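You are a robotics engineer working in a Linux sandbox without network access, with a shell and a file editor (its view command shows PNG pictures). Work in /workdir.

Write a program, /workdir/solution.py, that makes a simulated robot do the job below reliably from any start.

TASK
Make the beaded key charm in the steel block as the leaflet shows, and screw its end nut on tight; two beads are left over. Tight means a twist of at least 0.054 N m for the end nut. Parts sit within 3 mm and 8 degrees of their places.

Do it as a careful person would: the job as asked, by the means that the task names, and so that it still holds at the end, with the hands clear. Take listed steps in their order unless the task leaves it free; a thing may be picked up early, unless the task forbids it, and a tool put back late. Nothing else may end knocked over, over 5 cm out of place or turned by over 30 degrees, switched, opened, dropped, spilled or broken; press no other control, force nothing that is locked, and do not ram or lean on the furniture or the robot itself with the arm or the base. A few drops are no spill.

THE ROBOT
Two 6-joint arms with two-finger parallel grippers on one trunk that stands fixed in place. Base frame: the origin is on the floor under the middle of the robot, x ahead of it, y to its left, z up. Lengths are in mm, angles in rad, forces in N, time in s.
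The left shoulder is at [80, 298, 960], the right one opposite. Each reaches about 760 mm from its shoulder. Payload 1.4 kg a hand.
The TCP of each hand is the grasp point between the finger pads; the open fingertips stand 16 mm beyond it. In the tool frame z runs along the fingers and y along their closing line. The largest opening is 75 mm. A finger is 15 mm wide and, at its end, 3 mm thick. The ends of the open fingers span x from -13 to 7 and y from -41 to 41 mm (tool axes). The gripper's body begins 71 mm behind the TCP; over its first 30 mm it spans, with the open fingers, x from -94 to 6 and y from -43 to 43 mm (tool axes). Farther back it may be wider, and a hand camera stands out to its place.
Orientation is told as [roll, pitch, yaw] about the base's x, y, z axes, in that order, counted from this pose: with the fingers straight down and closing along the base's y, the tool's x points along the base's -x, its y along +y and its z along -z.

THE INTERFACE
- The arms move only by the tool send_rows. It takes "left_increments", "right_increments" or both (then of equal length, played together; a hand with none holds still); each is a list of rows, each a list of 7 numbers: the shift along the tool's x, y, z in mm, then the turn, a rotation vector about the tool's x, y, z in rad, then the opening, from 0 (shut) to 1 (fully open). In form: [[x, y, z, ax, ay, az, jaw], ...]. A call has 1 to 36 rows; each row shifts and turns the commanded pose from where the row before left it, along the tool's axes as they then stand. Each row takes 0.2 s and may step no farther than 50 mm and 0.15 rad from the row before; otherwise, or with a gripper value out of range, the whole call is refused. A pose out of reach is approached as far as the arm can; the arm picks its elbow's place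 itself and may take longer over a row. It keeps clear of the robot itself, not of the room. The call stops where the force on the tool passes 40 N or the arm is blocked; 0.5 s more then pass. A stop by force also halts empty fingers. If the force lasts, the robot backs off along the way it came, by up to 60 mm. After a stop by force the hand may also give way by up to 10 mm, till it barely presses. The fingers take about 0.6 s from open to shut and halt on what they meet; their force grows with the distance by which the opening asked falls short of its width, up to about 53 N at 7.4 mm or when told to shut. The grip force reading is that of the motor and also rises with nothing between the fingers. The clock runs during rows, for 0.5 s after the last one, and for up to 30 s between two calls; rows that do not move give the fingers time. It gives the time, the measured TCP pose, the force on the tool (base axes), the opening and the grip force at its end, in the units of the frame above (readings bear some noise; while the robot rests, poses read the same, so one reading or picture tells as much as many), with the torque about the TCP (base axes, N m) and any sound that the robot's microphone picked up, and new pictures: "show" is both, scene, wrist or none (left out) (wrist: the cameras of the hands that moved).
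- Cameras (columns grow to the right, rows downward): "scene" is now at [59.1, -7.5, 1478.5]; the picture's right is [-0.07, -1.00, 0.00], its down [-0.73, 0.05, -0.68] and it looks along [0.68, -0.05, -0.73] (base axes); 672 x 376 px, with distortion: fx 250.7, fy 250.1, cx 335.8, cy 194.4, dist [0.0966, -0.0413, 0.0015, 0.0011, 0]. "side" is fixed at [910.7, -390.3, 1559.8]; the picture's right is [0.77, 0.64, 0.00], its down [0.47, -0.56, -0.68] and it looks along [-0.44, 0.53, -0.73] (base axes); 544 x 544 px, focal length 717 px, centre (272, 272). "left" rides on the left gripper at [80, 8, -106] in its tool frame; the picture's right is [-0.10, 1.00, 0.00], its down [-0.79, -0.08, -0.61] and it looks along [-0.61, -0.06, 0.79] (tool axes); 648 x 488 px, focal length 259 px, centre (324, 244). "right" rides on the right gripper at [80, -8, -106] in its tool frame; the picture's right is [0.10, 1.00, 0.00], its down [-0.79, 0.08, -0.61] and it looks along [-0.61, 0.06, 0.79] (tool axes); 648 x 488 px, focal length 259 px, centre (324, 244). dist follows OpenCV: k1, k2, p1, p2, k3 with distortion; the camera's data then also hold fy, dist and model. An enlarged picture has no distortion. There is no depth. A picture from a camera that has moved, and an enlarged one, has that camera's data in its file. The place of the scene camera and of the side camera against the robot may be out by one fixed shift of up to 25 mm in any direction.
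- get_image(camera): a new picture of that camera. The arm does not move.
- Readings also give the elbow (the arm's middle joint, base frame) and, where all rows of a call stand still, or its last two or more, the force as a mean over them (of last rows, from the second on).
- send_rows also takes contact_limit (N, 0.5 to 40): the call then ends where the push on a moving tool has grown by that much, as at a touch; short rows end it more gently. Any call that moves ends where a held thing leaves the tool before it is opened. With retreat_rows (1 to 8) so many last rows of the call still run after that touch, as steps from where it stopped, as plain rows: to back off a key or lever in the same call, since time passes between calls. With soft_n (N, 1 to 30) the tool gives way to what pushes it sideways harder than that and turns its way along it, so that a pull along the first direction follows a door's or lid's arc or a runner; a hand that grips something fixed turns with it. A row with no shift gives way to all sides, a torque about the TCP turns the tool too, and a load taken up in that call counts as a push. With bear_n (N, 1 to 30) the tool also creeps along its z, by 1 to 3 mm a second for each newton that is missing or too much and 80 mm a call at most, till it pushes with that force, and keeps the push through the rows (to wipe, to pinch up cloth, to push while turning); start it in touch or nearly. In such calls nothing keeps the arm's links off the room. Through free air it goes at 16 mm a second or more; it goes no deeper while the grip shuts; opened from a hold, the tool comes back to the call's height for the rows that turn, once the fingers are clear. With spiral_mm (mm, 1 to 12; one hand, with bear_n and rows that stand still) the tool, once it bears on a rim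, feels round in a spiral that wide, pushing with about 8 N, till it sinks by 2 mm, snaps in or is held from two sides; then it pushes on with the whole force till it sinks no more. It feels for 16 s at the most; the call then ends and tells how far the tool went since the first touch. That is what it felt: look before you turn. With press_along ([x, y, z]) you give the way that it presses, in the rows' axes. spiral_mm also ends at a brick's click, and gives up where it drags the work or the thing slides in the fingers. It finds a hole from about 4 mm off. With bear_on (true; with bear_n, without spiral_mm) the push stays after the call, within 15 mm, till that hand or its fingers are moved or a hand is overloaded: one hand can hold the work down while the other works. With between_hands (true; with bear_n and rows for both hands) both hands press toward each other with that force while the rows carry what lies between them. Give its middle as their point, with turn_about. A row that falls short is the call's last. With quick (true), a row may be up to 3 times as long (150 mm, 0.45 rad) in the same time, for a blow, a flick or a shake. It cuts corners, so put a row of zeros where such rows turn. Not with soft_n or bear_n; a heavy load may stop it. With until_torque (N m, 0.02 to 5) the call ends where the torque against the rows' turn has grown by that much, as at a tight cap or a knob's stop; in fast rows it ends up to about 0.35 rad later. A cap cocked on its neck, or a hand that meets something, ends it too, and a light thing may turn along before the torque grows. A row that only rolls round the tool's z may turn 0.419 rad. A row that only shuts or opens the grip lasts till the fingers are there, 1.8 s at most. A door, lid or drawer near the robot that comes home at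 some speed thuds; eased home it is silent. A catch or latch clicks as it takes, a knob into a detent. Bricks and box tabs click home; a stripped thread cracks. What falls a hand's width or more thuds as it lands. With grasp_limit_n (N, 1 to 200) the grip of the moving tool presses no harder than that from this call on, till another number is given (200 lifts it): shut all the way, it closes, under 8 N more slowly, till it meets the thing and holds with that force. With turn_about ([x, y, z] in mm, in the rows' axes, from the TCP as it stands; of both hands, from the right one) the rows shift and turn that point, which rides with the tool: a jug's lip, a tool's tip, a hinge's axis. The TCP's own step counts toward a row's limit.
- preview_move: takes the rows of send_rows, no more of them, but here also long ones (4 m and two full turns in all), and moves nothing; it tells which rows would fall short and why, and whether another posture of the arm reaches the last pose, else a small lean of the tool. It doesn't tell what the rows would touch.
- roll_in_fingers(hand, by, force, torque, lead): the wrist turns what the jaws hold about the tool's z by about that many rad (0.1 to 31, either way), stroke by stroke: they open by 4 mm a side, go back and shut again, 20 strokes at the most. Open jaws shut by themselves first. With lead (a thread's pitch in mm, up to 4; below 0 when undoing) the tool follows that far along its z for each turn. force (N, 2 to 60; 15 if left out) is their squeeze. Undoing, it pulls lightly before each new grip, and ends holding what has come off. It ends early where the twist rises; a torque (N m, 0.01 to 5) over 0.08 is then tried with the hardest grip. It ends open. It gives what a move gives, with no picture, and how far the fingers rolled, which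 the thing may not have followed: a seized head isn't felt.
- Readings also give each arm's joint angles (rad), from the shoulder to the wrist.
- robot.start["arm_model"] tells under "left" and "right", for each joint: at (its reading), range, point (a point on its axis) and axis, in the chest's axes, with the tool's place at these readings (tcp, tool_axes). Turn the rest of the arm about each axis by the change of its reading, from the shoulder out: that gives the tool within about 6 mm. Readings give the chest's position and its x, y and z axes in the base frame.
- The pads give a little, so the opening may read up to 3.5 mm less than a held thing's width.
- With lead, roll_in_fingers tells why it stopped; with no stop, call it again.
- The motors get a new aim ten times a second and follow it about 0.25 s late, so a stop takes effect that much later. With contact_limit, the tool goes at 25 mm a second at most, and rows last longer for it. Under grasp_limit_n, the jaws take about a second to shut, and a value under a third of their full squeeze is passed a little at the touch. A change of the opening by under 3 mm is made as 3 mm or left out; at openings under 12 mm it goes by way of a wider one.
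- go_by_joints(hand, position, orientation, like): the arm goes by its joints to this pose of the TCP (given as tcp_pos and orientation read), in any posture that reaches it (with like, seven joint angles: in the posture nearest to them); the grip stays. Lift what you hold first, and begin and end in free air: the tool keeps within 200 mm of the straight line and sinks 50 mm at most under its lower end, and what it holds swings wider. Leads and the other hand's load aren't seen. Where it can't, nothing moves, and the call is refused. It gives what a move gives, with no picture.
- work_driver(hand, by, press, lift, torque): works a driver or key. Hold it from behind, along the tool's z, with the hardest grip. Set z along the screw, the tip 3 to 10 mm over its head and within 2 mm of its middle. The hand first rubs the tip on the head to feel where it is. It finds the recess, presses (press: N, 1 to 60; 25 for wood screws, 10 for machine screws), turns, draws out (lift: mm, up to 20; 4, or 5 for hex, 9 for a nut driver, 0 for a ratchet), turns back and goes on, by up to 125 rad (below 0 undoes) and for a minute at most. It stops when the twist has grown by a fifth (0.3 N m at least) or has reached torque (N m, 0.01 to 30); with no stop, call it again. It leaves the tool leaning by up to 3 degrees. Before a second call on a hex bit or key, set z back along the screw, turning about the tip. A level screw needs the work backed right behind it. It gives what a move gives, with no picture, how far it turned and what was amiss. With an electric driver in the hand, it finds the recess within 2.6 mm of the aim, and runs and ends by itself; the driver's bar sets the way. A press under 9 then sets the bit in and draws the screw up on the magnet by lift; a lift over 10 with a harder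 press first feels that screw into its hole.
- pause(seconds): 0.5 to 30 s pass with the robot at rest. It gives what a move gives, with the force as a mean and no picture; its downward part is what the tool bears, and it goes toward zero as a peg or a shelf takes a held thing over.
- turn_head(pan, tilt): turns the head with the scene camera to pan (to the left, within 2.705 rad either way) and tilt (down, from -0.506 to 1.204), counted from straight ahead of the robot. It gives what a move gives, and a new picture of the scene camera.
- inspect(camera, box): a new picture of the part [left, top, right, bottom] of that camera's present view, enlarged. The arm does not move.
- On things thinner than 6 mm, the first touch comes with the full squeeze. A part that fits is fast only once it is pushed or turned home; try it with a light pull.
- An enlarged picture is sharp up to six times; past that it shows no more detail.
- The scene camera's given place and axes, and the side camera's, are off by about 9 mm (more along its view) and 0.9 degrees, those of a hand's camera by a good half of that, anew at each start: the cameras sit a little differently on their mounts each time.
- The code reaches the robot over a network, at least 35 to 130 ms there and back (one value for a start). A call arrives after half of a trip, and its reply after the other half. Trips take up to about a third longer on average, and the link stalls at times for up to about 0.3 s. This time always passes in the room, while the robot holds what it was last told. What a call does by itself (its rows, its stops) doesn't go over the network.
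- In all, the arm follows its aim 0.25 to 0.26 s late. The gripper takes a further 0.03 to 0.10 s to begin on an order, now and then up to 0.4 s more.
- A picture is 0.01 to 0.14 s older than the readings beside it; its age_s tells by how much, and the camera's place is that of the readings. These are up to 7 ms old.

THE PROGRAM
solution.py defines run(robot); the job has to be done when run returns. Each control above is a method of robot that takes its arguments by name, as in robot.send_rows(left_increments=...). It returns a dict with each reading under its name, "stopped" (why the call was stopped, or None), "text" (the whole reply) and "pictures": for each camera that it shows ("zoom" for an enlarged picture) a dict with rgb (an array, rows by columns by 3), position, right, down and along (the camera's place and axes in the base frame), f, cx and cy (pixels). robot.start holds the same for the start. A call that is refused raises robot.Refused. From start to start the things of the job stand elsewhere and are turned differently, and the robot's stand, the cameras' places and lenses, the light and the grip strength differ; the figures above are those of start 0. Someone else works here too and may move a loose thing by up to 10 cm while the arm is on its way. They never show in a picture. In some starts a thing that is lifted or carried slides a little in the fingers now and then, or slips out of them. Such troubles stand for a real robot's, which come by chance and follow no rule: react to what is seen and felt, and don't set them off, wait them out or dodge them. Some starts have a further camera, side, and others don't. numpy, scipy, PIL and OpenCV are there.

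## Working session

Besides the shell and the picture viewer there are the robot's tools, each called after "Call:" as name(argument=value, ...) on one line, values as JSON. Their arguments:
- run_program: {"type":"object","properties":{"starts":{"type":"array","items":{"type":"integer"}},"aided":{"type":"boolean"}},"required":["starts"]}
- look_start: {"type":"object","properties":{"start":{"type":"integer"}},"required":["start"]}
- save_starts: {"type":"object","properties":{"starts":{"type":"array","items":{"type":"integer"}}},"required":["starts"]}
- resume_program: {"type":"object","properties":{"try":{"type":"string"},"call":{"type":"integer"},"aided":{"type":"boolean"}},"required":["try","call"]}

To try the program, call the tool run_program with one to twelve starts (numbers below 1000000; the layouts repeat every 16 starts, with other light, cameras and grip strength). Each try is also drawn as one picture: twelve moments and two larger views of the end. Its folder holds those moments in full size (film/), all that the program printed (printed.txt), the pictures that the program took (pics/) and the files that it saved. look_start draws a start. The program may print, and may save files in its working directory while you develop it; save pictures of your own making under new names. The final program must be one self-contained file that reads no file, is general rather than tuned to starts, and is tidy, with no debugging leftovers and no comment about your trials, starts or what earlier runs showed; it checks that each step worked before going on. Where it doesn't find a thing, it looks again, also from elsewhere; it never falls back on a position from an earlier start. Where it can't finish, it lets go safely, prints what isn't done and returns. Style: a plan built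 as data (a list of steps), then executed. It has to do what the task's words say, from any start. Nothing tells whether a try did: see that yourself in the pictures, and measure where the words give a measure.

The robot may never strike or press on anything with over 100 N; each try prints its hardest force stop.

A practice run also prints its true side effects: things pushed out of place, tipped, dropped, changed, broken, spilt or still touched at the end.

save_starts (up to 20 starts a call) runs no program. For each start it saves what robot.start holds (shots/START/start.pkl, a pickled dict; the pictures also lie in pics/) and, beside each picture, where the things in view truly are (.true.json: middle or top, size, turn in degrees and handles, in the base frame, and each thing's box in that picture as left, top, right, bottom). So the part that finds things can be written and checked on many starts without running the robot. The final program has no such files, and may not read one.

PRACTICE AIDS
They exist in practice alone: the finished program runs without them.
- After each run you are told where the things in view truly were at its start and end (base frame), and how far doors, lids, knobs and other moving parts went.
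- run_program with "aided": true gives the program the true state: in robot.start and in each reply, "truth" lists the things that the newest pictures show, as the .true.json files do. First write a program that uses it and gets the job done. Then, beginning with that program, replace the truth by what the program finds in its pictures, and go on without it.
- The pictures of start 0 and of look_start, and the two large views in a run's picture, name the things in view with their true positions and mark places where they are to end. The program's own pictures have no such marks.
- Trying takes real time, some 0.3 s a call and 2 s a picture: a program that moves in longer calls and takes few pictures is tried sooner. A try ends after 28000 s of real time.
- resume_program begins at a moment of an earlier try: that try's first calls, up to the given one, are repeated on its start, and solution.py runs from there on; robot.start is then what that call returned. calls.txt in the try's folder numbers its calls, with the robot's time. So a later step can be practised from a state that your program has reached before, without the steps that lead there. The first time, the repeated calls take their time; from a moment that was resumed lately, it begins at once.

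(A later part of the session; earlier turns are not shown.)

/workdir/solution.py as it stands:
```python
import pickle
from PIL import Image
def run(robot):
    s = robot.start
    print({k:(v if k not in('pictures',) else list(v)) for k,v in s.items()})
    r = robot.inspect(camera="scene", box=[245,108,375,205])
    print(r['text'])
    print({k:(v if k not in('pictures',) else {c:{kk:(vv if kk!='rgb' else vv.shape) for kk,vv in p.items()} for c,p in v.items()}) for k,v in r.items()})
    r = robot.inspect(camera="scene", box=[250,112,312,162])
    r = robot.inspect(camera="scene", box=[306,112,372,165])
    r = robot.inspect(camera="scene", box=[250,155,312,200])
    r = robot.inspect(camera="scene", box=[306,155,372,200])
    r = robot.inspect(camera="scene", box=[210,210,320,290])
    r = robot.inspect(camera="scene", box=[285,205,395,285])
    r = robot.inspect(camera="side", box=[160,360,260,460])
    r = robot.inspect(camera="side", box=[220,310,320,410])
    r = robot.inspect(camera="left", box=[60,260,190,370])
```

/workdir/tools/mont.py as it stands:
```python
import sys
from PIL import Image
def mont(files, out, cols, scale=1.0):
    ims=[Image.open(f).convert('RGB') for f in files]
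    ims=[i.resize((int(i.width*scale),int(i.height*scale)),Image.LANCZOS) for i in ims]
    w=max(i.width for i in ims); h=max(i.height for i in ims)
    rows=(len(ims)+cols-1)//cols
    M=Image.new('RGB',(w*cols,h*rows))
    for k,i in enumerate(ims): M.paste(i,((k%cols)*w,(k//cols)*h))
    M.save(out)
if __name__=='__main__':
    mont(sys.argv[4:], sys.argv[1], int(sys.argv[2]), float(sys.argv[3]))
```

View /workdir/view/a.png

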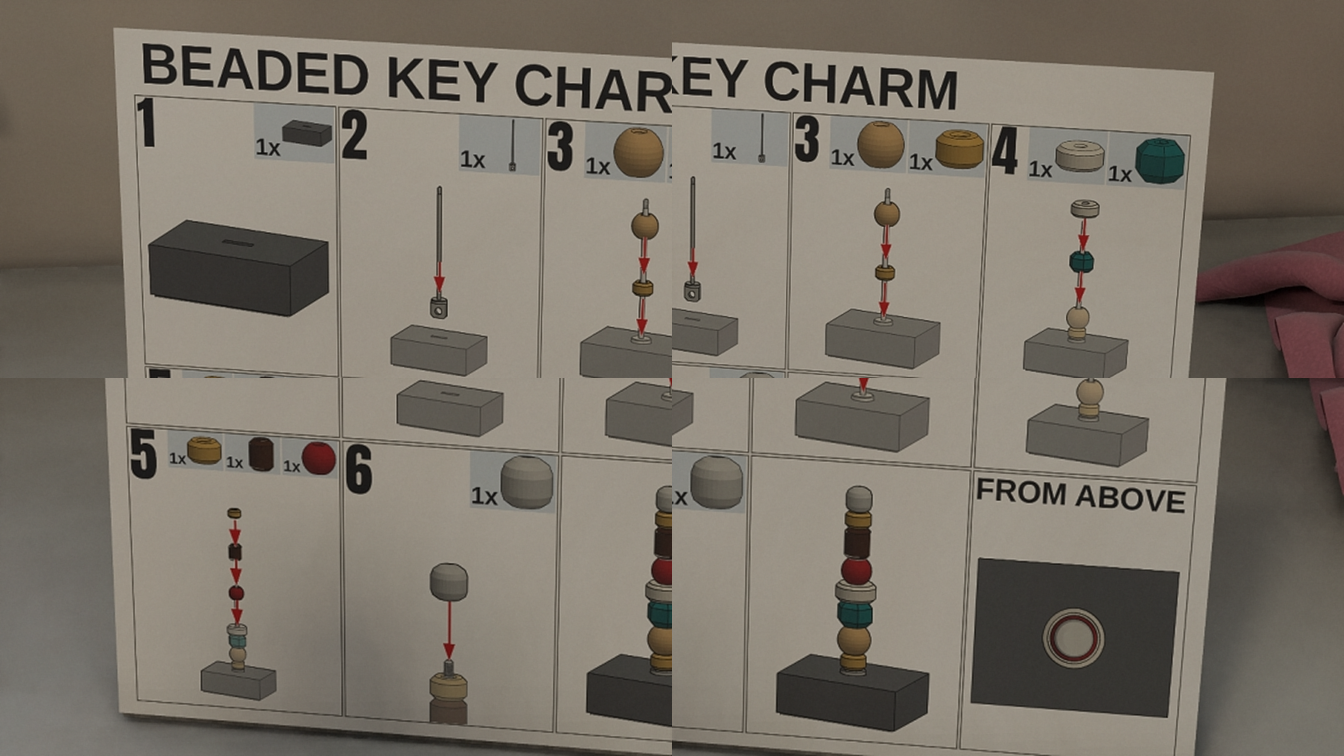

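View /workdir/view/b.png

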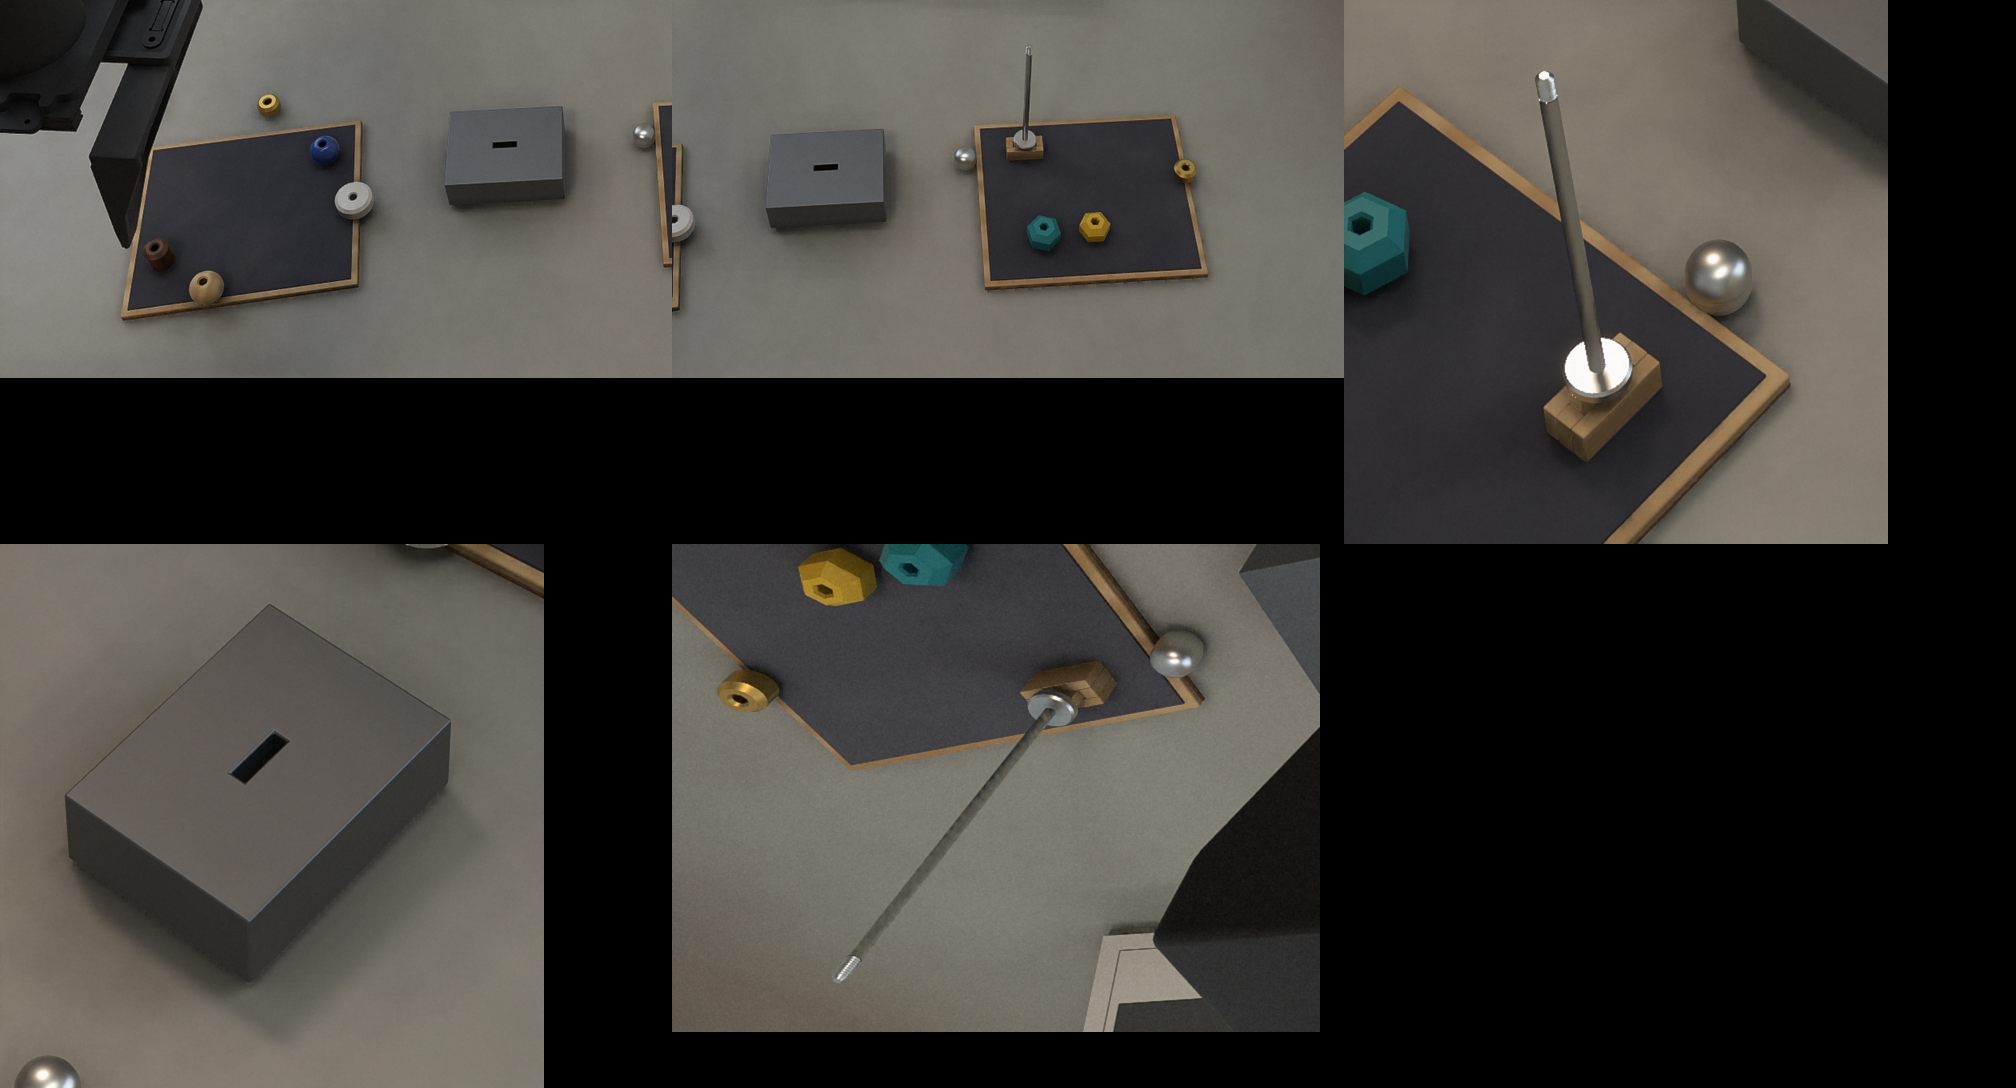

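```bash
cd /workdir; python3 tools/mont.py view/a.png 3 1 $(for i in 0 1 2 3 4 5 6 7 8; do echo shots/$i/pics/000_scene.png; done); python3 tools/mont.py view/b.png 3 1 $(for i in 9 10 11 12 13 14 15; do echo shots/$i/pics/000_scene.png; done); python3 - <<'EOF'
import pickle, json, glob
for i in range(16):
    s=pickle.load(open(f'shots/{i}/start.pkl','rb'))
    th={}
    for f in glob.glob(f'shots/{i}/pics/*.true.json'):
        for t in json.load(open(f))['things']:
            th[(t['name'],tuple(t['centre']))]=t
    print('---',i, list(s['pictures']), s['left_tcp_pos'], s['right_tcp_pos'], s['chest position'], s['head pan, tilt'], s['pictures']['scene']['position'])
    print('; '.join(f"{t['name'].replace(' bead','')} {[int(x) for x in t['centre']]} y{int(t['yaw'])} t{t['tilt']}" for k,t in sorted(th.items())))
EOF
```

```text
--- 0 ['scene', 'right', 'left', 'side'] [355.9, 262.4, 964.3] [291.4, -413.8, 1001.3] [-0.0, -0.2, 959.9] [-0.072, 0.822] [  59.1   -7.5 1478.5]
bar board [492, -112, 748] y-90 t0; bead board [484, 245, 743] y-85 t0; brass spacer [504, -184, 751] y-23 t0; brass spacer [572, 245, 745] y-70 t0; charm bar [527, -72, 810] y-90 t3; end nut [527, -29, 747] y108 t0; round birch [424, 258, 755] y-161 t0; round blue [524, 196, 754] y-85 t0; round red [590, 339, 748] y45 t0; slotted steel block [512, 68, 754] y-90 t0; teal faceted [459, -79, 754] y12 t0; walnut barrel [449, 294, 756] y-85 t0; white disc [484, 171, 751] y65 t0; yellow faceted [462, -114, 753] y-90 t0
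--- 1 ['scene', 'right', 'left', 'side'] [258.7, 468.0, 963.9] [266.8, -460.4, 1015.3] [-0.0, -0.1, 960.0] [-0.288, 0.812] [  55.7  -30.1 1479.5]
brass spacer [508, -262, 751] y-95 t0; brass spacer [605, 148, 751] y-98 t0; charm bar [581, -176, 810] y-95 t3; end nut [552, -281, 753] y150 t0; round birch [556, 187, 755] y19 t0; round red [616, 203, 754] y-13 t0; teal faceted [517, -158, 754] y-95 t0; walnut barrel [468, 233, 750] y-50 t0; white disc [506, 135, 750] y-143 t27; yellow faceted [512, -212, 753] y-95 t0
--- 2 ['scene', 'right', 'left', 'side'] [344.6, 191.6, 965.4] [274.9, -442.3, 963.0] [-0.1, 0.0, 960.0] [0.002, 0.958] [4.7900e+01 2.0000e-01 1.4648e+03]
bar board [537, -160, 748] y-93 t0; bead board [509, 204, 743] y-81 t0; brass spacer [489, -238, 748] y-36 t51; brass spacer [564, 202, 751] y44 t0; charm bar [574, -121, 810] y-93 t3; end nut [547, -260, 747] y-8 t180; round birch [468, 222, 755] y-80 t0; round blue [552, 158, 754] y-81 t0; round red [596, 263, 748] y94 t180; slotted steel block [562, 18, 754] y-90 t0; teal faceted [460, -133, 750] y18 t49; walnut barrel [472, 251, 756] y-81 t0; white disc [507, 171, 751] y-135 t0; yellow faceted [507, -160, 753] y-93 t0
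--- 3 ['scene', 'right', 'left', 'side'] [263.1, 460.5, 1003.3] [304.2, -129.9, 965.0] [0.1, -0.0, 959.9] [0.051, 1.052] [  39.     4.3 1456.4]
bar board [442, -212, 748] y-90 t0; bead board [442, 148, 743] y-90 t0; brass spacer [378, -258, 751] y113 t0; brass spacer [467, 157, 751] y-163 t0; charm bar [477, -172, 810] y-90 t3; end nut [472, -311, 747] y-70 t180; leaflet [664, -58, 873] y-85 t0; round birch [362, 172, 749] y108 t0; round blue [478, 96, 754] y-90 t0; round red [529, 234, 748] y-146 t0; slotted steel block [462, -32, 754] y-90 t0; teal faceted [361, -179, 748] y47 t0; walnut barrel [393, 246, 748] y-178 t90; white disc [400, 66, 749] y-178 t23; yellow faceted [412, -214, 753] y-90 t0
--- 4 ['scene', 'right', 'left', 'side'] [246.2, 483.0, 995.2] [274.8, -443.1, 964.0] [-0.1, -0.1, 960.1] [-0.01, 0.967] [ 4.700e+01 -1.000e+00  1.464e+03]
bar board [442, -162, 748] y-90 t0; bead board [429, 207, 743] y-87 t0; brass spacer [368, -246, 745] y5 t0; brass spacer [516, 182, 745] y172 t0; charm bar [477, -122, 810] y-90 t3; end nut [522, -168, 747] y-87 t90; round birch [423, 179, 755] y-106 t0; round red [560, 282, 748] y59 t0; teal faceted [398, -120, 754] y43 t0; walnut barrel [414, 241, 756] y95 t0; white disc [419, 111, 745] y126 t0; yellow faceted [412, -164, 753] y-90 t0
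--- 5 ['scene', 'right', 'left', 'side'] [217.6, 507.6, 964.1] [295.9, -411.9, 999.5] [0.0, 0.1, 960.0] [0.166, 1.033] [  39.7   14.3 1458.1]
bar board [492, -112, 748] y-90 t0; bead board [492, 248, 743] y-90 t0; brass spacer [415, -149, 745] y95 t0; brass spacer [563, 250, 748] y119 t43; charm bar [527, -72, 810] y-90 t3; end nut [410, -59, 747] y104 t90; round birch [509, 246, 755] y7 t0; round red [562, 352, 748] y34 t0; teal faceted [462, -60, 754] y-90 t0; walnut barrel [485, 334, 750] y91 t0; white disc [458, 178, 751] y-105 t0; yellow faceted [462, -114, 753] y-90 t0
--- 6 ['scene', 'right', 'left', 'side'] [321.7, 225.2, 965.1] [281.9, -436.1, 996.0] [-0.0, 0.1, 960.2] [-0.086, 1.012] [  42.7   -7.5 1460. ]
bar board [507, -154, 748] y-88 t0; bead board [445, 197, 743] y-74 t0; brass spacer [444, -234, 748] y-58 t48; brass spacer [451, 202, 751] y-79 t0; charm bar [541, -113, 810] y-88 t3; end nut [547, -43, 747] y145 t90; round birch [417, 188, 755] y-74 t0; round blue [494, 156, 754] y-74 t0; round red [616, 262, 748] y-9 t0; slotted steel block [512, 18, 754] y-90 t0; teal faceted [475, -70, 750] y116 t49; walnut barrel [418, 254, 756] y-31 t0; white disc [423, 118, 751] y-18 t0; yellow faceted [477, -157, 753] y-88 t0
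--- 7 ['scene', 'right', 'left', 'side'] [266.8, 459.5, 962.4] [298.5, -149.8, 964.7] [0.1, 0.1, 960.0] [-0.185, 1.002] [  42.4  -16.6 1460.8]
bar board [492, -212, 748] y-90 t0; bead board [492, 148, 743] y-90 t0; brass spacer [447, -296, 745] y19 t0; brass spacer [551, 156, 751] y48 t0; charm bar [527, -172, 810] y-90 t3; end nut [496, -268, 753] y-118 t0; round birch [490, 116, 755] y-60 t0; round blue [528, 96, 754] y-90 t0; round red [575, 262, 748] y96 t0; slotted steel block [512, -32, 754] y-90 t0; teal faceted [437, -124, 748] y52 t0; walnut barrel [485, 196, 756] y77 t0; white disc [472, 68, 750] y101 t28; yellow faceted [462, -214, 753] y-90 t0
--- 8 ['scene', 'right', 'left', 'side'] [315.8, 235.8, 965.0] [271.9, -18.4, 965.1] [-0.1, -0.0, 960.0] [0.112, 1.051] [  38.7    9.4 1456.6]
bar board [442, -112, 748] y-90 t0; bead board [429, 261, 743] y-87 t0; brass spacer [434, -202, 745] y103 t0; brass spacer [488, 254, 751] y49 t0; charm bar [477, -72, 810] y-90 t3; end nut [368, -112, 747] y45 t0; round birch [366, 232, 755] y92 t0; round blue [467, 211, 754] y-87 t0; round red [538, 294, 748] y-39 t0; slotted steel block [462, 68, 754] y-90 t0; teal faceted [385, -22, 748] y-149 t0; walnut barrel [371, 316, 756] y-16 t0; white disc [421, 209, 751] y111 t0; yellow faceted [412, -114, 753] y-90 t0
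--- 9 ['scene', 'right', 'left', 'side'] [282.5, 179.1, 1029.6] [283.8, -428.9, 962.0] [-0.0, -0.0, 959.9] [0.36, 0.829] [  52.1   36.8 1477.7]
bar board [492, -162, 748] y-90 t0; bead board [492, 198, 743] y-90 t0; brass spacer [423, -247, 745] y90 t0; brass spacer [528, 198, 751] y-90 t0; charm bar [527, -122, 810] y-90 t3; end nut [571, -86, 747] y98 t0; round birch [386, 240, 749] y-91 t180; round blue [528, 146, 754] y-90 t0; round red [569, 287, 748] y103 t0; slotted steel block [512, 18, 754] y-90 t0; teal faceted [460, -118, 754] y86 t0; walnut barrel [475, 272, 756] y73 t0; white disc [429, 156, 751] y85 t0; yellow faceted [462, -164, 753] y-90 t0
--- 10 ['scene', 'right', 'left', 'side'] [326.2, 222.0, 989.1] [281.6, -431.1, 963.2] [0.0, 0.0, 959.9] [0.105, 0.986] [  44.9    9.5 1462.3]
bar board [442, -162, 748] y-90 t0; bead board [452, 207, 743] y-87 t0; brass spacer [395, -248, 745] y149 t0; brass spacer [465, 222, 751] y165 t0; charm bar [477, -122, 810] y-90 t3; end nut [504, -77, 747] y-87 t0; round birch [327, 177, 749] y-29 t0; round blue [491, 157, 754] y-87 t0; round red [526, 315, 748] y-20 t0; slotted steel block [462, 18, 754] y-90 t0; teal faceted [406, -65, 750] y-179 t90; walnut barrel [424, 236, 756] y87 t0; white disc [399, 139, 751] y177 t0; yellow faceted [412, -164, 753] y-90 t0
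--- 11 ['scene', 'right', 'left', 'side'] [284.8, 270.3, 1027.5] [299.3, -397.7, 962.2] [-0.1, 0.0, 959.9] [0.545, 0.908] [  38.2   50.9 1469.8]
bead board [525, 302, 743] y-87 t0; brass spacer [491, -100, 751] y-64 t0; brass spacer [531, 315, 751] y45 t0; charm bar [577, -22, 810] y-90 t3; end nut [527, -110, 753] y161 t0; round birch [463, 341, 755] y-171 t0; round blue [564, 251, 754] y-87 t0; round red [549, 408, 748] y-2 t180; slotted steel block [562, 118, 754] y-90 t0; teal faceted [505, 24, 750] y-150 t49; walnut barrel [464, 385, 750] y-43 t0; white disc [506, 221, 750] y136 t30; yellow faceted [512, -64, 753] y-90 t0
--- 12 ['scene', 'right', 'left', 'side'] [232.0, 498.7, 1020.7] [286.8, -425.0, 964.1] [-0.2, -0.0, 960.0] [0.131, 1.077] [  35.8   10.8 1454.3]
bar board [492, -112, 748] y-90 t0; bead board [492, 248, 743] y-90 t0; brass spacer [417, -173, 748] y93 t90; brass spacer [543, 230, 751] y-128 t0; charm bar [527, -72, 810] y-90 t3; end nut [572, -196, 747] y-70 t0; round birch [469, 240, 755] y-81 t0; round red [585, 300, 748] y165 t0; teal faceted [409, -96, 750] y-84 t90; walnut barrel [487, 336, 750] y161 t0; white disc [487, 167, 749] y-48 t25; yellow faceted [462, -114, 753] y-90 t0
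--- 13 ['scene', 'right', 'left', 'side'] [350.4, 291.1, 963.6] [299.9, -395.5, 962.4] [0.1, -0.1, 959.8] [0.201, 0.986] [  43.7   18.2 1462.3]
bar board [442, -62, 748] y-90 t0; bead board [457, 301, 743] y-92 t0; brass spacer [396, -151, 745] y172 t0; brass spacer [520, 330, 751] y-72 t0; charm bar [477, -22, 810] y-90 t3; end nut [514, -142, 747] y154 t0; leaflet [686, 97, 873] y-79 t0; round birch [459, 312, 755] y-112 t0; round blue [492, 248, 754] y-92 t0; round red [534, 416, 748] y45 t0; slotted steel block [462, 118, 754] y-90 t0; teal faceted [387, 9, 754] y-91 t0; walnut barrel [405, 396, 748] y174 t90; white disc [440, 221, 750] y-152 t28; yellow faceted [412, -64, 753] y-90 t0
--- 14 ['scene', 'right', 'left', 'side'] [247.4, 478.3, 998.3] [274.7, -448.0, 965.5] [0.1, 0.1, 960.1] [-0.089, 0.953] [  48.    -8.3 1465.3]
bead board [523, 205, 743] y-89 t0; brass spacer [521, -207, 751] y-95 t0; brass spacer [559, 206, 751] y-89 t0; charm bar [593, -121, 810] y-95 t3; end nut [559, -233, 753] y160 t0; round birch [469, 183, 755] y18 t0; round red [569, 313, 748] y-110 t180; teal faceted [505, -60, 750] y162 t90; walnut barrel [492, 257, 756] y-89 t0; white disc [515, 155, 751] y68 t0; yellow faceted [525, -158, 753] y-95 t0
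--- 15 ['scene', 'right', 'left', 'side'] [319.3, 95.6, 965.4] [297.4, -151.7, 1030.0] [0.0, 0.0, 960.0] [0.033, 1.051] [  39.2    2.8 1456.6]
bar board [468, -207, 748] y-92 t0; bead board [442, 148, 743] y-90 t0; brass spacer [436, -258, 751] y-92 t0; brass spacer [452, 143, 751] y166 t0; charm bar [505, -169, 810] y-92 t3; end nut [374, -280, 747] y166 t180; leaflet [696, -57, 873] y-104 t0; round birch [409, 130, 755] y74 t0; round blue [478, 96, 754] y-90 t0; round red [548, 245, 748] y-33 t0; slotted steel block [462, -32, 754] y-90 t0; teal faceted [366, -172, 748] y11 t0; walnut barrel [412, 200, 756] y-90 t0; white disc [432, 81, 751] y135 t0; yellow faceted [438, -208, 753] y-92 t0
```

View /workdir/view/a.png

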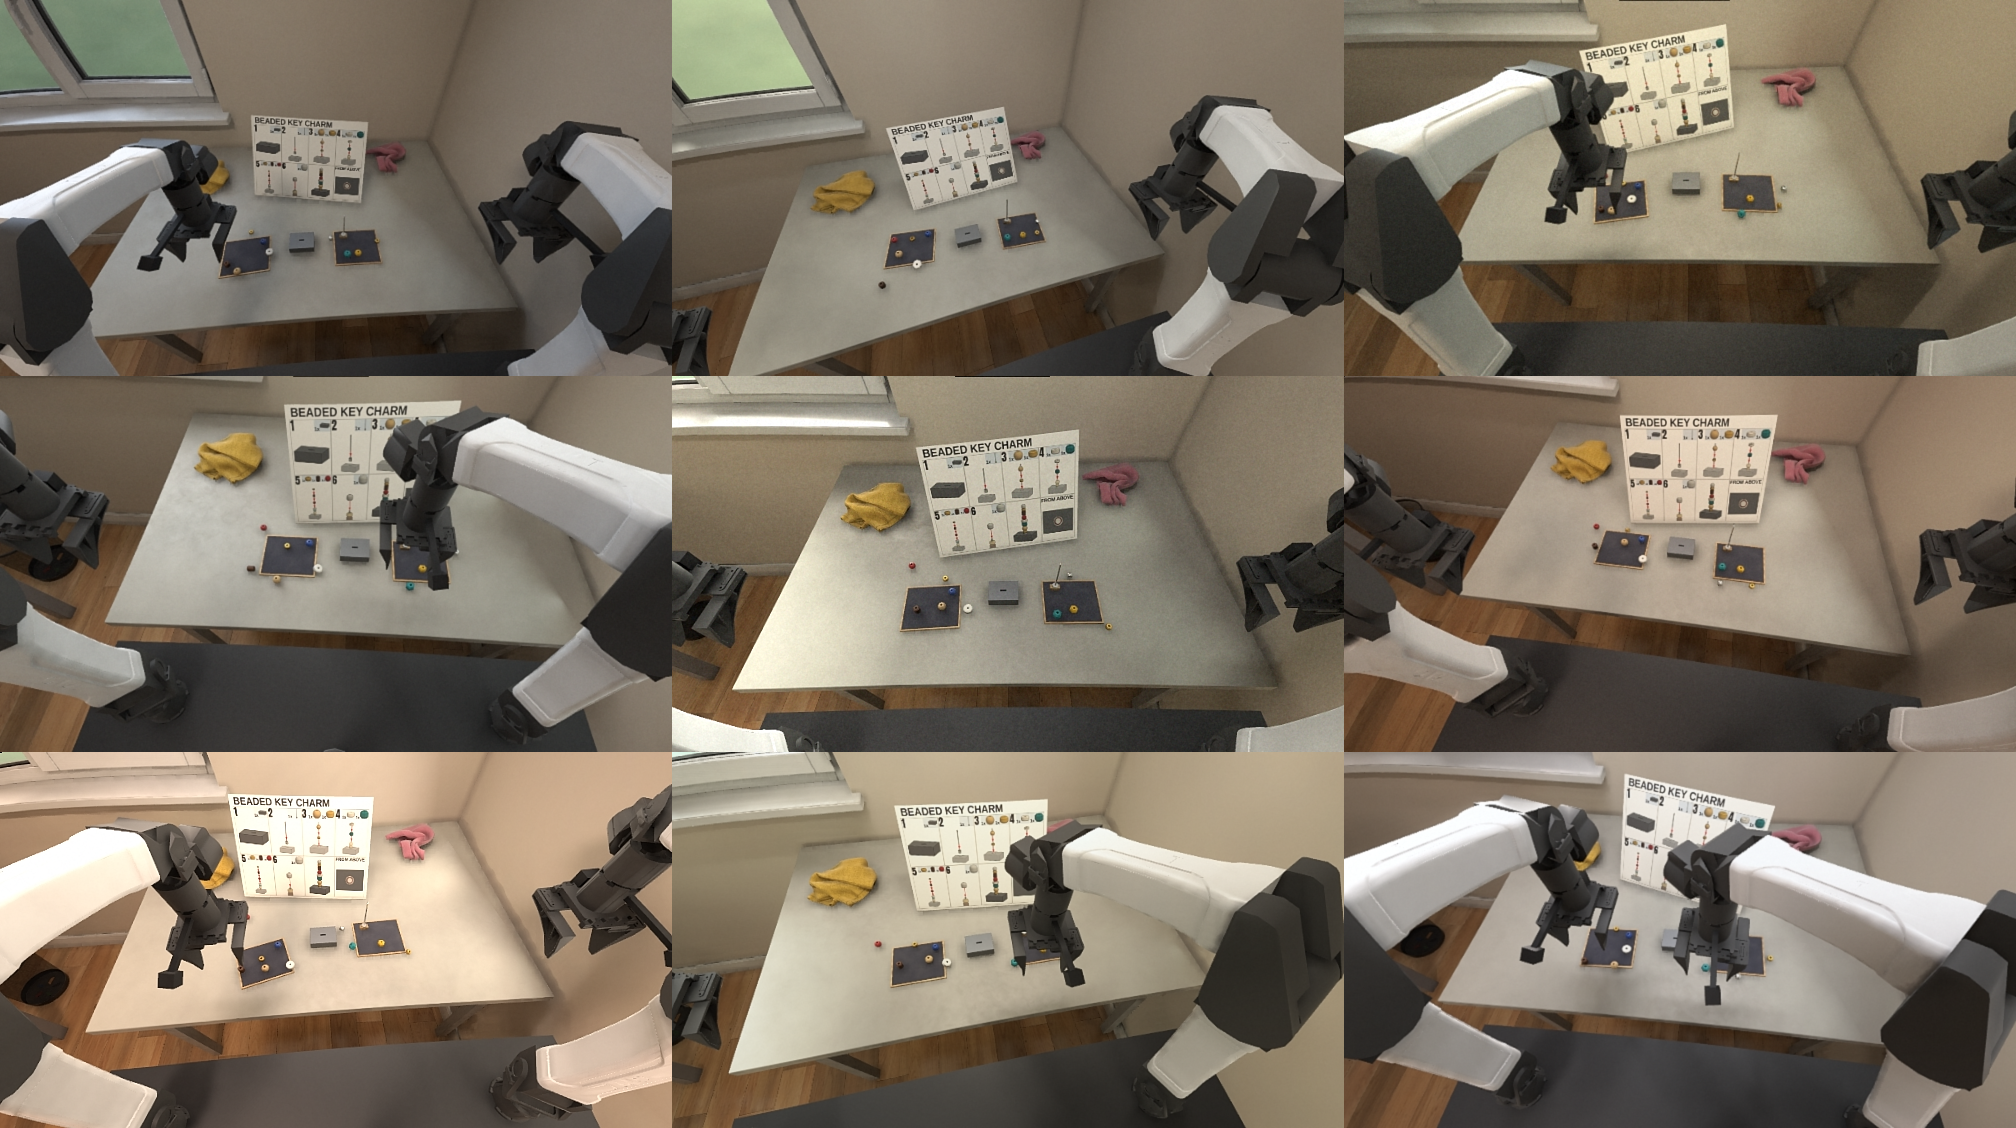

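View /workdir/view/b.png

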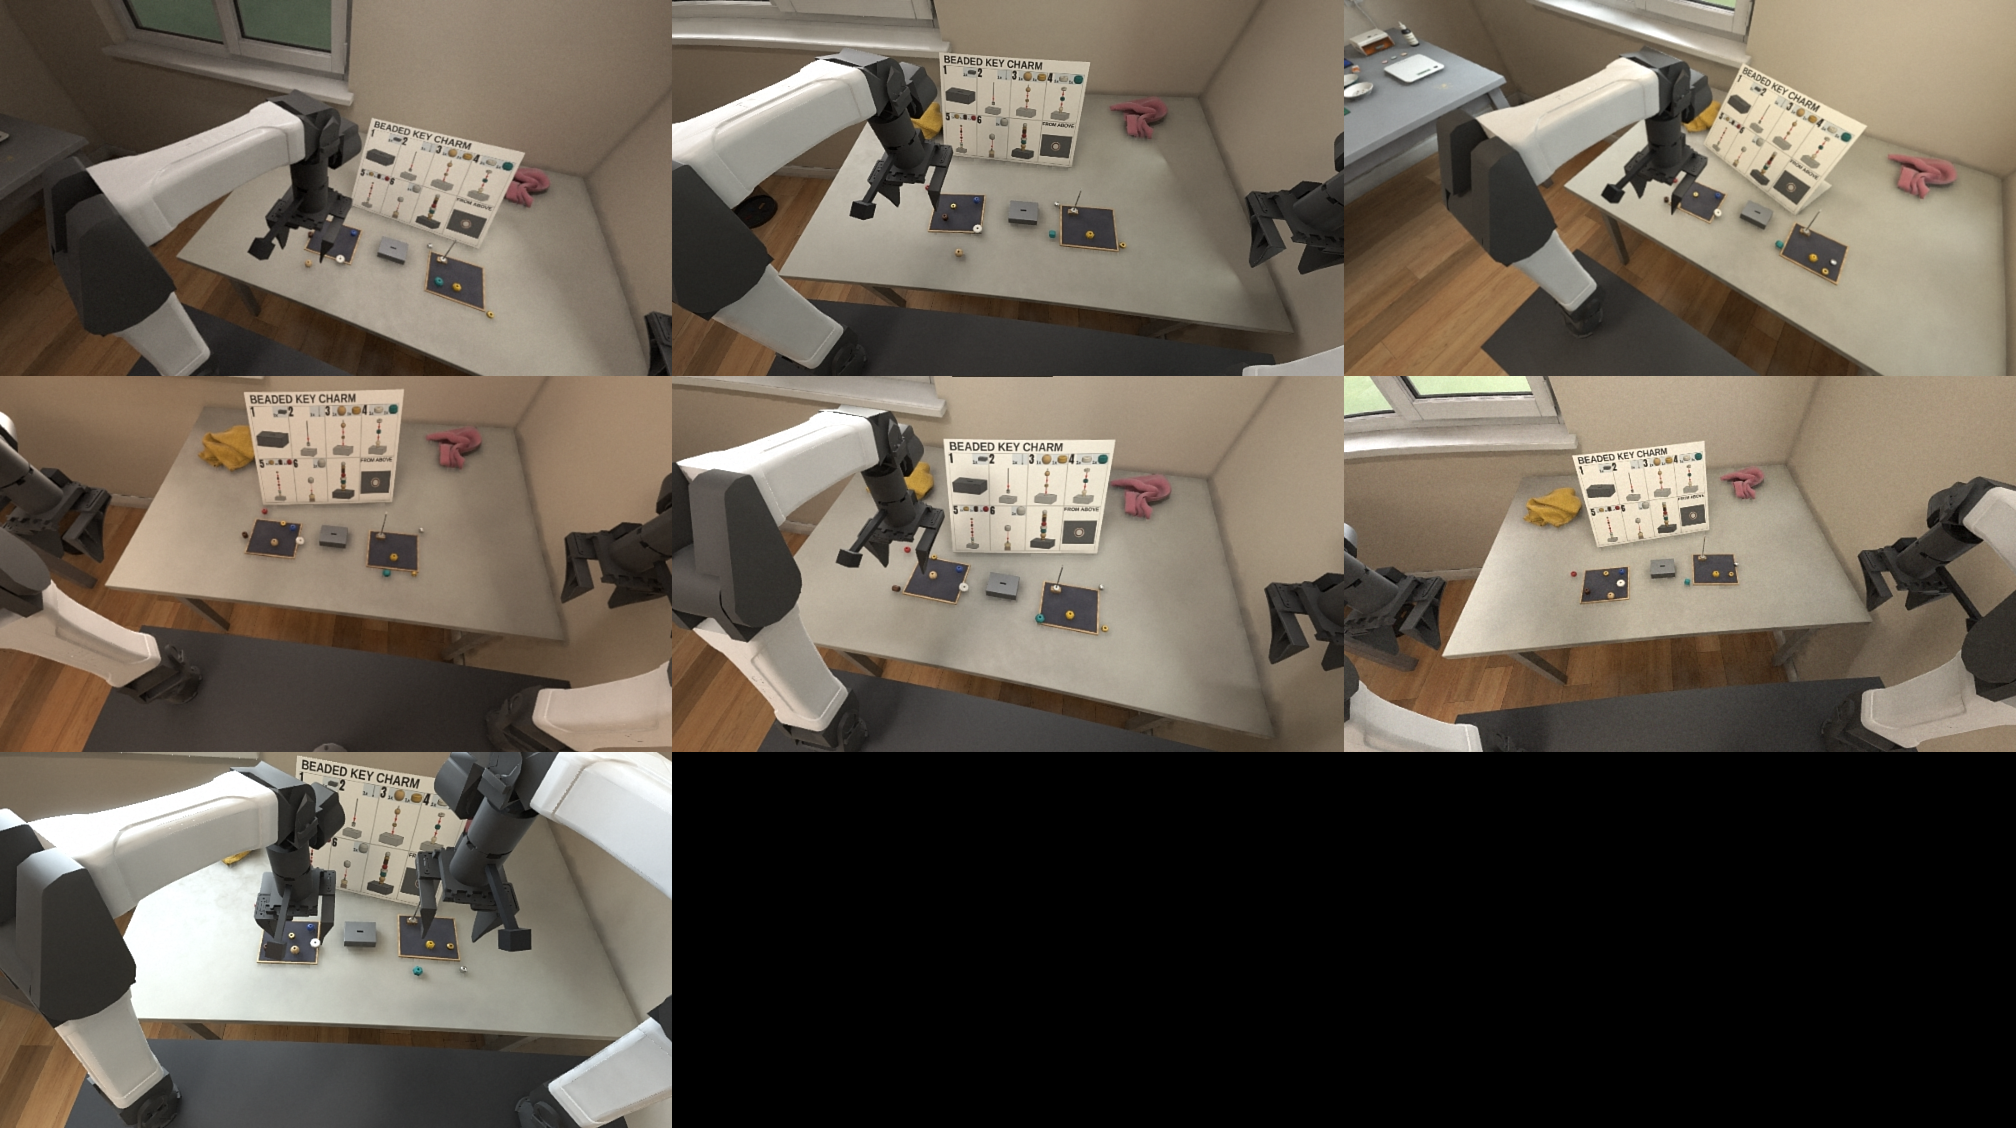

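```bash
cd /workdir; python3 - <<'EOF'
import pickle, numpy as np
np.set_printoptions(precision=2, suppress=True, linewidth=200)
from scipy.spatial.transform import Rotation as Rot
def fk(m,q):
    R=np.eye(3); t=np.zeros(3); pts=[];axs=[]
    for a,p,q0,qq in zip(m['axis'],m['point'],m['at'],q):
        a=np.array(a);p=np.array(p)
        pts.append(R@p+t);axs.append(R@a)
        if not a.any(): continue
        r=Rot.from_rotvec(a/np.linalg.norm(a)*(qq-q0)).as_matrix()
        t=R@(p-r@p)+t; R=R@r
    return R@np.array(m['tcp'])+t, R@np.array(m['tool_axes']).T, pts, axs
for i in [0,1,5,9]:
    s=pickle.load(open(f'shots/{i}/start.pkl','rb'))
    for h in ('left','right'):
        m=s['arm_model'][h]
        p,R,pts,axs=fk(m,[0,0,0,np.pi/2,np.pi/2,np.pi/2,0])
        print(i,h,p,R.ravel()); print(np.array(pts).ravel()); print(np.array(axs).ravel())
print(s['arm_model'].keys(), m.keys(), s.keys())
for i in range(16):
    s=pickle.load(open(f'shots/{i}/start.pkl','rb'))
    print(i,[(k,p['f'],p['rgb'].shape) for k,p in s['pictures'].items()], s['pictures']['scene']['dist'], s['pictures']['side']['position'])
EOF
```

```text
0 left [281.01 299.99  83.67] [-1. -0.  0. -0.  1. -0. -0.  0. -1.]
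[ 60.   300.   -40.9   80.03 300.     0.    80.03 300.     0.    79.97 299.98 263.98 325.   299.96 324.02 364.45 299.97 250.03 324.95 300.03 214.69]
[ 0.  0. -1.  0.  1.  0.  0.  0.  0.  0.  1.  0.  0.  1. -0.  1. -0.  0. -0.  0.  1.]
0 right [ 280.97 -300.02   83.71] [-1. -0. -0. -0.  1.  0.  0.  0. -1.]
[  60.   -300.    -40.9    80.02 -299.98    0.     80.02 -299.98    0.     79.98 -300.03  263.96  324.98 -299.95  323.99  364.55 -300.03  249.98  324.97 -300.05  214.68]
[ 0.  0.  1. -0.  1.  0.  0.  0.  0. -0.  1. -0. -0.  1. -0. -1. -0.  0. -0.  0. -1.]
1 left [281.   299.98  83.74] [-1.  0.  0.  0.  1. -0. -0. -0. -1.]
[ 60.   300.   -40.9   79.94 299.96   0.    79.94 299.96   0.    80.   299.95 264.05 325.01 300.   323.99 364.48 300.06 249.99 325.   300.   214.69]
[ 0.  0. -1. -0.  1.  0.  0.  0.  0. -0.  1. -0. -0.  1.  0.  1.  0.  0. -0.  0.  1.]
1 right [ 280.99 -300.05   83.69] [-1.  0.  0.  0.  1.  0. -0.  0. -1.]
[  60.   -300.    -40.9    80.   -300.      0.     80.   -300.      0.     79.95 -299.99  263.96  324.96 -299.96  324.04  364.49 -300.04  250.06  324.98 -299.98  214.74]
[ 0.  0.  1.  0.  1.  0.  0.  0.  0.  0.  1.  0.  0.  1.  0. -1.  0. -0.  0.  0. -1.]
5 left [281.03 299.94  83.71] [-1.  0. -0.  0.  1. -0.  0. -0. -1.]
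[ 60.   300.   -40.9   80.01 299.98  -0.    80.01 299.98  -0.    80.01 299.97 264.04 324.99 299.96 323.97 364.51 299.99 250.01 325.05 299.97 214.66]
[ 0.  0. -1.  0.  1.  0.  0.  0.  0.  0.  1.  0.  0.  1.  0.  1. -0. -0.  0.  0.  1.]
5 right [ 280.99 -299.96   83.74] [-1. -0. -0.  0.  1.  0.  0.  0. -1.]
[  60.   -300.    -40.9    79.98 -299.94    0.     79.98 -299.94    0.     80.02 -299.96  264.01  324.99 -300.    323.98  364.5  -299.96  250.01  325.01 -300.03  214.67]
[ 0.  0.  1.  0.  1.  0.  0.  0.  0.  0.  1.  0.  0.  1.  0. -1.  0.  0. -0.  0. -1.]
9 left [280.94 300.01  83.71] [-1.  0.  0.  0.  1.  0. -0.  0. -1.]
[ 60.   300.   -40.9   80.   299.92   0.    80.   299.92   0.    79.96 299.96 263.98 324.97 300.01 324.03 364.46 300.02 249.97 325.02 300.04 214.72]
[ 0.  0. -1.  0.  1.  0.  0.  0.  0.  0.  1.  0.  0.  1.  0.  1. -0.  0. -0. -0.  1.]
9 right [ 281.01 -300.     83.77] [-1. -0. -0. -0.  1. -0.  0. -0. -1.]
[  60.   -300.    -40.9    80.   -300.02   -0.     80.   -300.02   -0.     79.97 -299.95  264.02  325.04 -299.94  324.04  364.54 -300.01  250.05  324.98 -299.97  214.74]
[ 0.  0.  1. -0.  1.  0.  0.  0.  0. -0.  1. -0. -0.  1.  0. -1. -0.  0. -0. -0. -1.]
dict_keys(['left', 'right']) dict_keys(['at', 'range', 'point', 'axis', 'slides', 'tcp', 'tool_axes']) dict_keys(['stopped', 'text', 'time_s', 'left_tcp_pos', 'left_orientation', 'left_force', 'left_moment', 'left_opening', 'left_finger_force', 'left_joint angles', 'left_elbow', 'right_tcp_pos', 'right_orientation', 'right_force', 'right_moment', 'right_opening', 'right_finger_force', 'right_joint angles', 'right_elbow', 'chest position', 'chest axes', 'head pan, tilt', 'pictures', 'arm_model'])
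0 [('scene', 250.7, (376, 672, 3)), ('right', 258.9, (488, 648, 3)), ('left', 258.9, (488, 648, 3)), ('side', 716.7, (544, 544, 3))] [ 0.1  -0.04  0.    0.    0.  ] [ 910.7 -390.3 1559.8]
1 [('scene', 251.3, (376, 672, 3)), ('right', 258.9, (488, 648, 3)), ('left', 258.9, (488, 648, 3)), ('side', 636.2, (544, 544, 3))] [ 0.1  -0.04  0.    0.    0.  ] [ 977.4 -365.2 1630.3]
2 [('scene', 300.7, (376, 672, 3)), ('right', 258.9, (488, 648, 3)), ('left', 258.9, (488, 648, 3)), ('side', 654.9, (544, 544, 3))] [ 0.1  -0.04  0.    0.    0.  ] [ 948.6  344.8 1493. ]
3 [('scene', 294.3, (376, 672, 3)), ('right', 258.9, (488, 648, 3)), ('left', 258.9, (488, 648, 3)), ('side', 747.3, (544, 544, 3))] [ 0.1  -0.04  0.    0.    0.  ] [ 460.9  670.2 1526.3]
4 [('scene', 298.0, (376, 672, 3)), ('right', 258.9, (488, 648, 3)), ('left', 258.9, (488, 648, 3)), ('side', 665.2, (544, 544, 3))] [ 0.1  -0.04  0.    0.    0.  ] [ 835.5  533.1 1539.4]
5 [('scene', 269.6, (376, 672, 3)), ('right', 258.9, (488, 648, 3)), ('left', 258.9, (488, 648, 3)), ('side', 685.7, (544, 544, 3))] [ 0.1  -0.04  0.    0.    0.  ] [ 617.1  680.6 1553.8]
6 [('scene', 262.9, (376, 672, 3)), ('right', 258.9, (488, 648, 3)), ('left', 258.9, (488, 648, 3)), ('side', 747.3, (544, 544, 3))] [ 0.1  -0.04  0.    0.    0.  ] [ 747.5  948.  1493.5]
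7 [('scene', 278.6, (376, 672, 3)), ('right', 258.9, (488, 648, 3)), ('left', 258.9, (488, 648, 3)), ('side', 730.2, (544, 544, 3))] [ 0.1  -0.04  0.    0.    0.  ] [ 431.1  630.9 1556.4]
8 [('scene', 270.5, (376, 672, 3)), ('right', 258.9, (488, 648, 3)), ('left', 258.9, (488, 648, 3)), ('side', 679.6, (544, 544, 3))] [ 0.1  -0.04  0.    0.    0.  ] [ 897.8   42.9 1572.9]
9 [('scene', 262.8, (376, 672, 3)), ('right', 258.9, (488, 648, 3)), ('left', 258.9, (488, 648, 3)), ('side', 747.3, (544, 544, 3))] [ 0.1  -0.04  0.    0.    0.  ] [ -34.9  636.6 1126.3]
10 [('scene', 281.9, (376, 672, 3)), ('right', 258.9, (488, 648, 3)), ('left', 258.9, (488, 648, 3)), ('side', 629.7, (544, 544, 3))] [ 0.1  -0.04  0.    0.    0.  ] [ 924.6  347.9 1457.8]
11 [('scene', 279.5, (376, 672, 3)), ('right', 258.9, (488, 648, 3)), ('left', 258.9, (488, 648, 3)), ('side', 648.0, (544, 544, 3))] [ 0.1  -0.04  0.    0.    0.  ] [ 258.3  731.4 1478.9]
12 [('scene', 278.5, (376, 672, 3)), ('right', 258.9, (488, 648, 3)), ('left', 258.9, (488, 648, 3)), ('side', 747.3, (544, 544, 3))] [ 0.1  -0.04  0.    0.    0.  ] [ 398.   818.1 1401.8]
13 [('scene', 300.2, (376, 672, 3)), ('right', 258.9, (488, 648, 3)), ('left', 258.9, (488, 648, 3)), ('side', 732.3, (544, 544, 3))] [ 0.1  -0.04  0.    0.    0.  ] [ 905.3   13.2 1642.6]
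14 [('scene', 257.5, (376, 672, 3)), ('right', 258.9, (488, 648, 3)), ('left', 258.9, (488, 648, 3)), ('side', 711.4, (544, 544, 3))] [ 0.1  -0.04  0.    0.    0.  ] [ 578.   653.3 1573.5]
15 [('scene', 312.3, (376, 672, 3)), ('right', 258.9, (488, 648, 3)), ('left', 258.9, (488, 648, 3)), ('side', 665.7, (544, 544, 3))] [ 0.1  -0.04  0.    0.    0.  ] [ 851.8  124.1 1541.2]
```

```bash
cd /workdir; mkdir -p exp; cat > exp/lib0.py <<'EOF'
import numpy as np, pickle, time
from scipy.spatial.transform import Rotation as Rot
np.set_printoptions(precision=2, suppress=True, linewidth=200)
R0=np.diag([-1.,1,-1])
def rx(a): c,s=np.cos(a),np.sin(a); return np.array([[1,0,0],[0,c,-s],[0,s,c]])
def ry(a): c,s=np.cos(a),np.sin(a); return np.array([[c,0,s],[0,1,0],[-s,0,c]])
def rz(a): c,s=np.cos(a),np.sin(a); return np.array([[c,-s,0],[s,c,0],[0,0,1]])
def rpy(o): return rz(o[2])@ry(o[1])@rx(o[0])@R0
def rv(R): return Rot.from_matrix(R).as_rotvec()
def ex(v): return Rot.from_rotvec(v).as_matrix()
def ori(yaw,lean,roll=0): return rz(np.radians(yaw))@ry(-np.radians(lean))@rx(np.radians(roll))@R0
SIDE={'left':1,'right':-1}
L1=264.;L2=np.hypot(245,60);A2=np.arctan2(60,245)
def fk(h,q):
    """q: yaw, shoulder, elbow, wrist pitch, wrist yaw, roll (own convention)"""
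    Z=rz(q[0]); p=np.array([60,300*SIDE[h],960.])+Z@[20,0,0]
    R=Z@ry(q[1]); p=p+R@[0,0,L1]
    R=R@ry(q[2]); p=p+R@[245,0,60]
    R=R@ry(q[3]); p=p+R@[0,0,-74]
    R=R@rx(q[4])@rz(q[5]); p=p+R@[-44,0,-166.3]
    return p,R@R0
def from_reading(h,j):
    s=SIDE[h]
    return np.array([-s*j[0],j[1],j[3]-np.pi/2,j[4]-np.pi/2,s*(j[5]-np.pi/2),s*j[6]])
def ik(h,p,R):
    w=p+R@[-44,0,-166.3]-np.array([60,300*SIDE[h],960.])
    psi=np.arctan2(w[1],w[0]); M=rz(-psi)@R@R0
    b=np.arcsin(np.clip(-M[1,2],-1,1)); a=np.arctan2(M[0,2],M[2,2]); c=np.arctan2(M[1,0],M[1,1])
    x=np.hypot(w[0],w[1])-20+74*np.sin(a); z=w[2]+74*np.cos(a); d=np.hypot(x,z)
    ce=(d*d-L1*L1-L2*L2)/(2*L1*L2)
    if abs(ce)>1: return None
    e=np.arccos(ce)
    sh=np.arctan2(x,z)-np.arctan2(L2*np.sin(e),L1+L2*np.cos(e))
    el=e-(np.pi/2-A2)
    return np.array([psi,sh,el,a-sh-el,b,c])
LOG=[]
class Arm:
    def __init__(s,robot,h):
        s.r=robot;s.h=h;s.last=robot.start
        s.p,s.R=s.pose(); s.jaw=robot.start[h+'_opening']/75
    def pose(s): return np.array(s.last[s.h+'_tcp_pos']),rpy(s.last[s.h+'_orientation'])
    def q(s): return from_reading(s.h,s.last[s.h+'_joint angles'])
    def rows(s,p,R,n=None,jaw=None,speed=25,turn=0.1):
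        if jaw is not None: s.jaw=jaw
        w=rv(s.R.T@R); d=np.array(p)-s.p
        n=n or max(1,int(np.ceil(max(np.linalg.norm(d)/speed,np.linalg.norm(w)/turn))))
        out=[]
        for i in range(n):
            out.append([*(s.R.T@d/n),*(w/n),s.jaw]); s.R=s.R@ex(w/n)
        s.p=np.array(p,float)
        return [[float(x) for x in r] for r in out]
    def send(s,rows,tag='',**kw):
        for i in range(0,len(rows),36):
            s.last=s.r.send_rows(**{s.h+'_increments':rows[i:i+36]},**kw)
        p,R=s.pose()
        LOG.append(dict(tag=tag,h=s.h,p=s.p.copy(),R=s.R.copy(),r={k:v for k,v in s.last.items() if k!='pictures'}))
        qc=ik(s.h,s.p,s.R)
        print(tag,s.h[0],'t%.1f'%s.last['time_s'],'dp',p-s.p,'dR',np.degrees(rv(R@s.R.T)),'dq',None if qc is None else (s.q()-qc)*1000,'F',s.last[s.h+'_force'],s.last['stopped'] or '')
        return s.last
    def go(s,p,R=None,tag='',n=None,jaw=None,still=0,speed=25,turn=0.1,**kw):
        rows=s.rows(p,s.R if R is None else R,n,jaw,speed,turn)+[[0,0,0,0,0,0,s.jaw]]*still
        return s.send(rows,tag,**kw)
EOF
cat > exp/e1.py <<'EOF'
def run(robot):
    L=Arm(robot,'left');Rr=Arm(robot,'right')
    for a in (L,Rr):
        p,R=fk(a.h,a.q()); print(p-a.p, rv(R@a.R.T), ik(a.h,a.p,a.R)-a.q())
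    t=time.time()
    for i in range(3): L.go(L.p,tag='still')
    print(L.last['text'])
    L.go([450,150,930],ori(-20,30),tag='far')
    for i in range(2): L.go(L.p,tag='still')
    for ax in range(3):
        for sg in (1,-1):
            for i in range(7):
                L.go(L.p+np.eye(3)[ax]*sg*1.0,tag=f'step{ax}{sg:+d}')
    for ax in range(3):
        for sg in (1,-1):
            L.go(L.p+np.eye(3)[ax]*sg*40,tag=f'big{ax}{sg:+d}',speed=10)
    print('real',time.time()-t)
    L.go([430,40,930],ori(-50,45),tag='face',jaw=0.3,still=3)
    Rr.go([400,-90,930],ori(80,45),tag='face',still=3,show='both')
    print(Rr.last['text'])
    t=time.time()
    robot.get_image(camera='left')
    robot.inspect(camera='left',box=[240,180,400,330])
    robot.inspect(camera='right',box=[240,150,400,300])
    print('real',time.time()-t)
    pickle.dump(LOG,open('log.pkl','wb'))
EOF
cat exp/lib0.py exp/e1.py > solution.py
```

```text
(no output)
```

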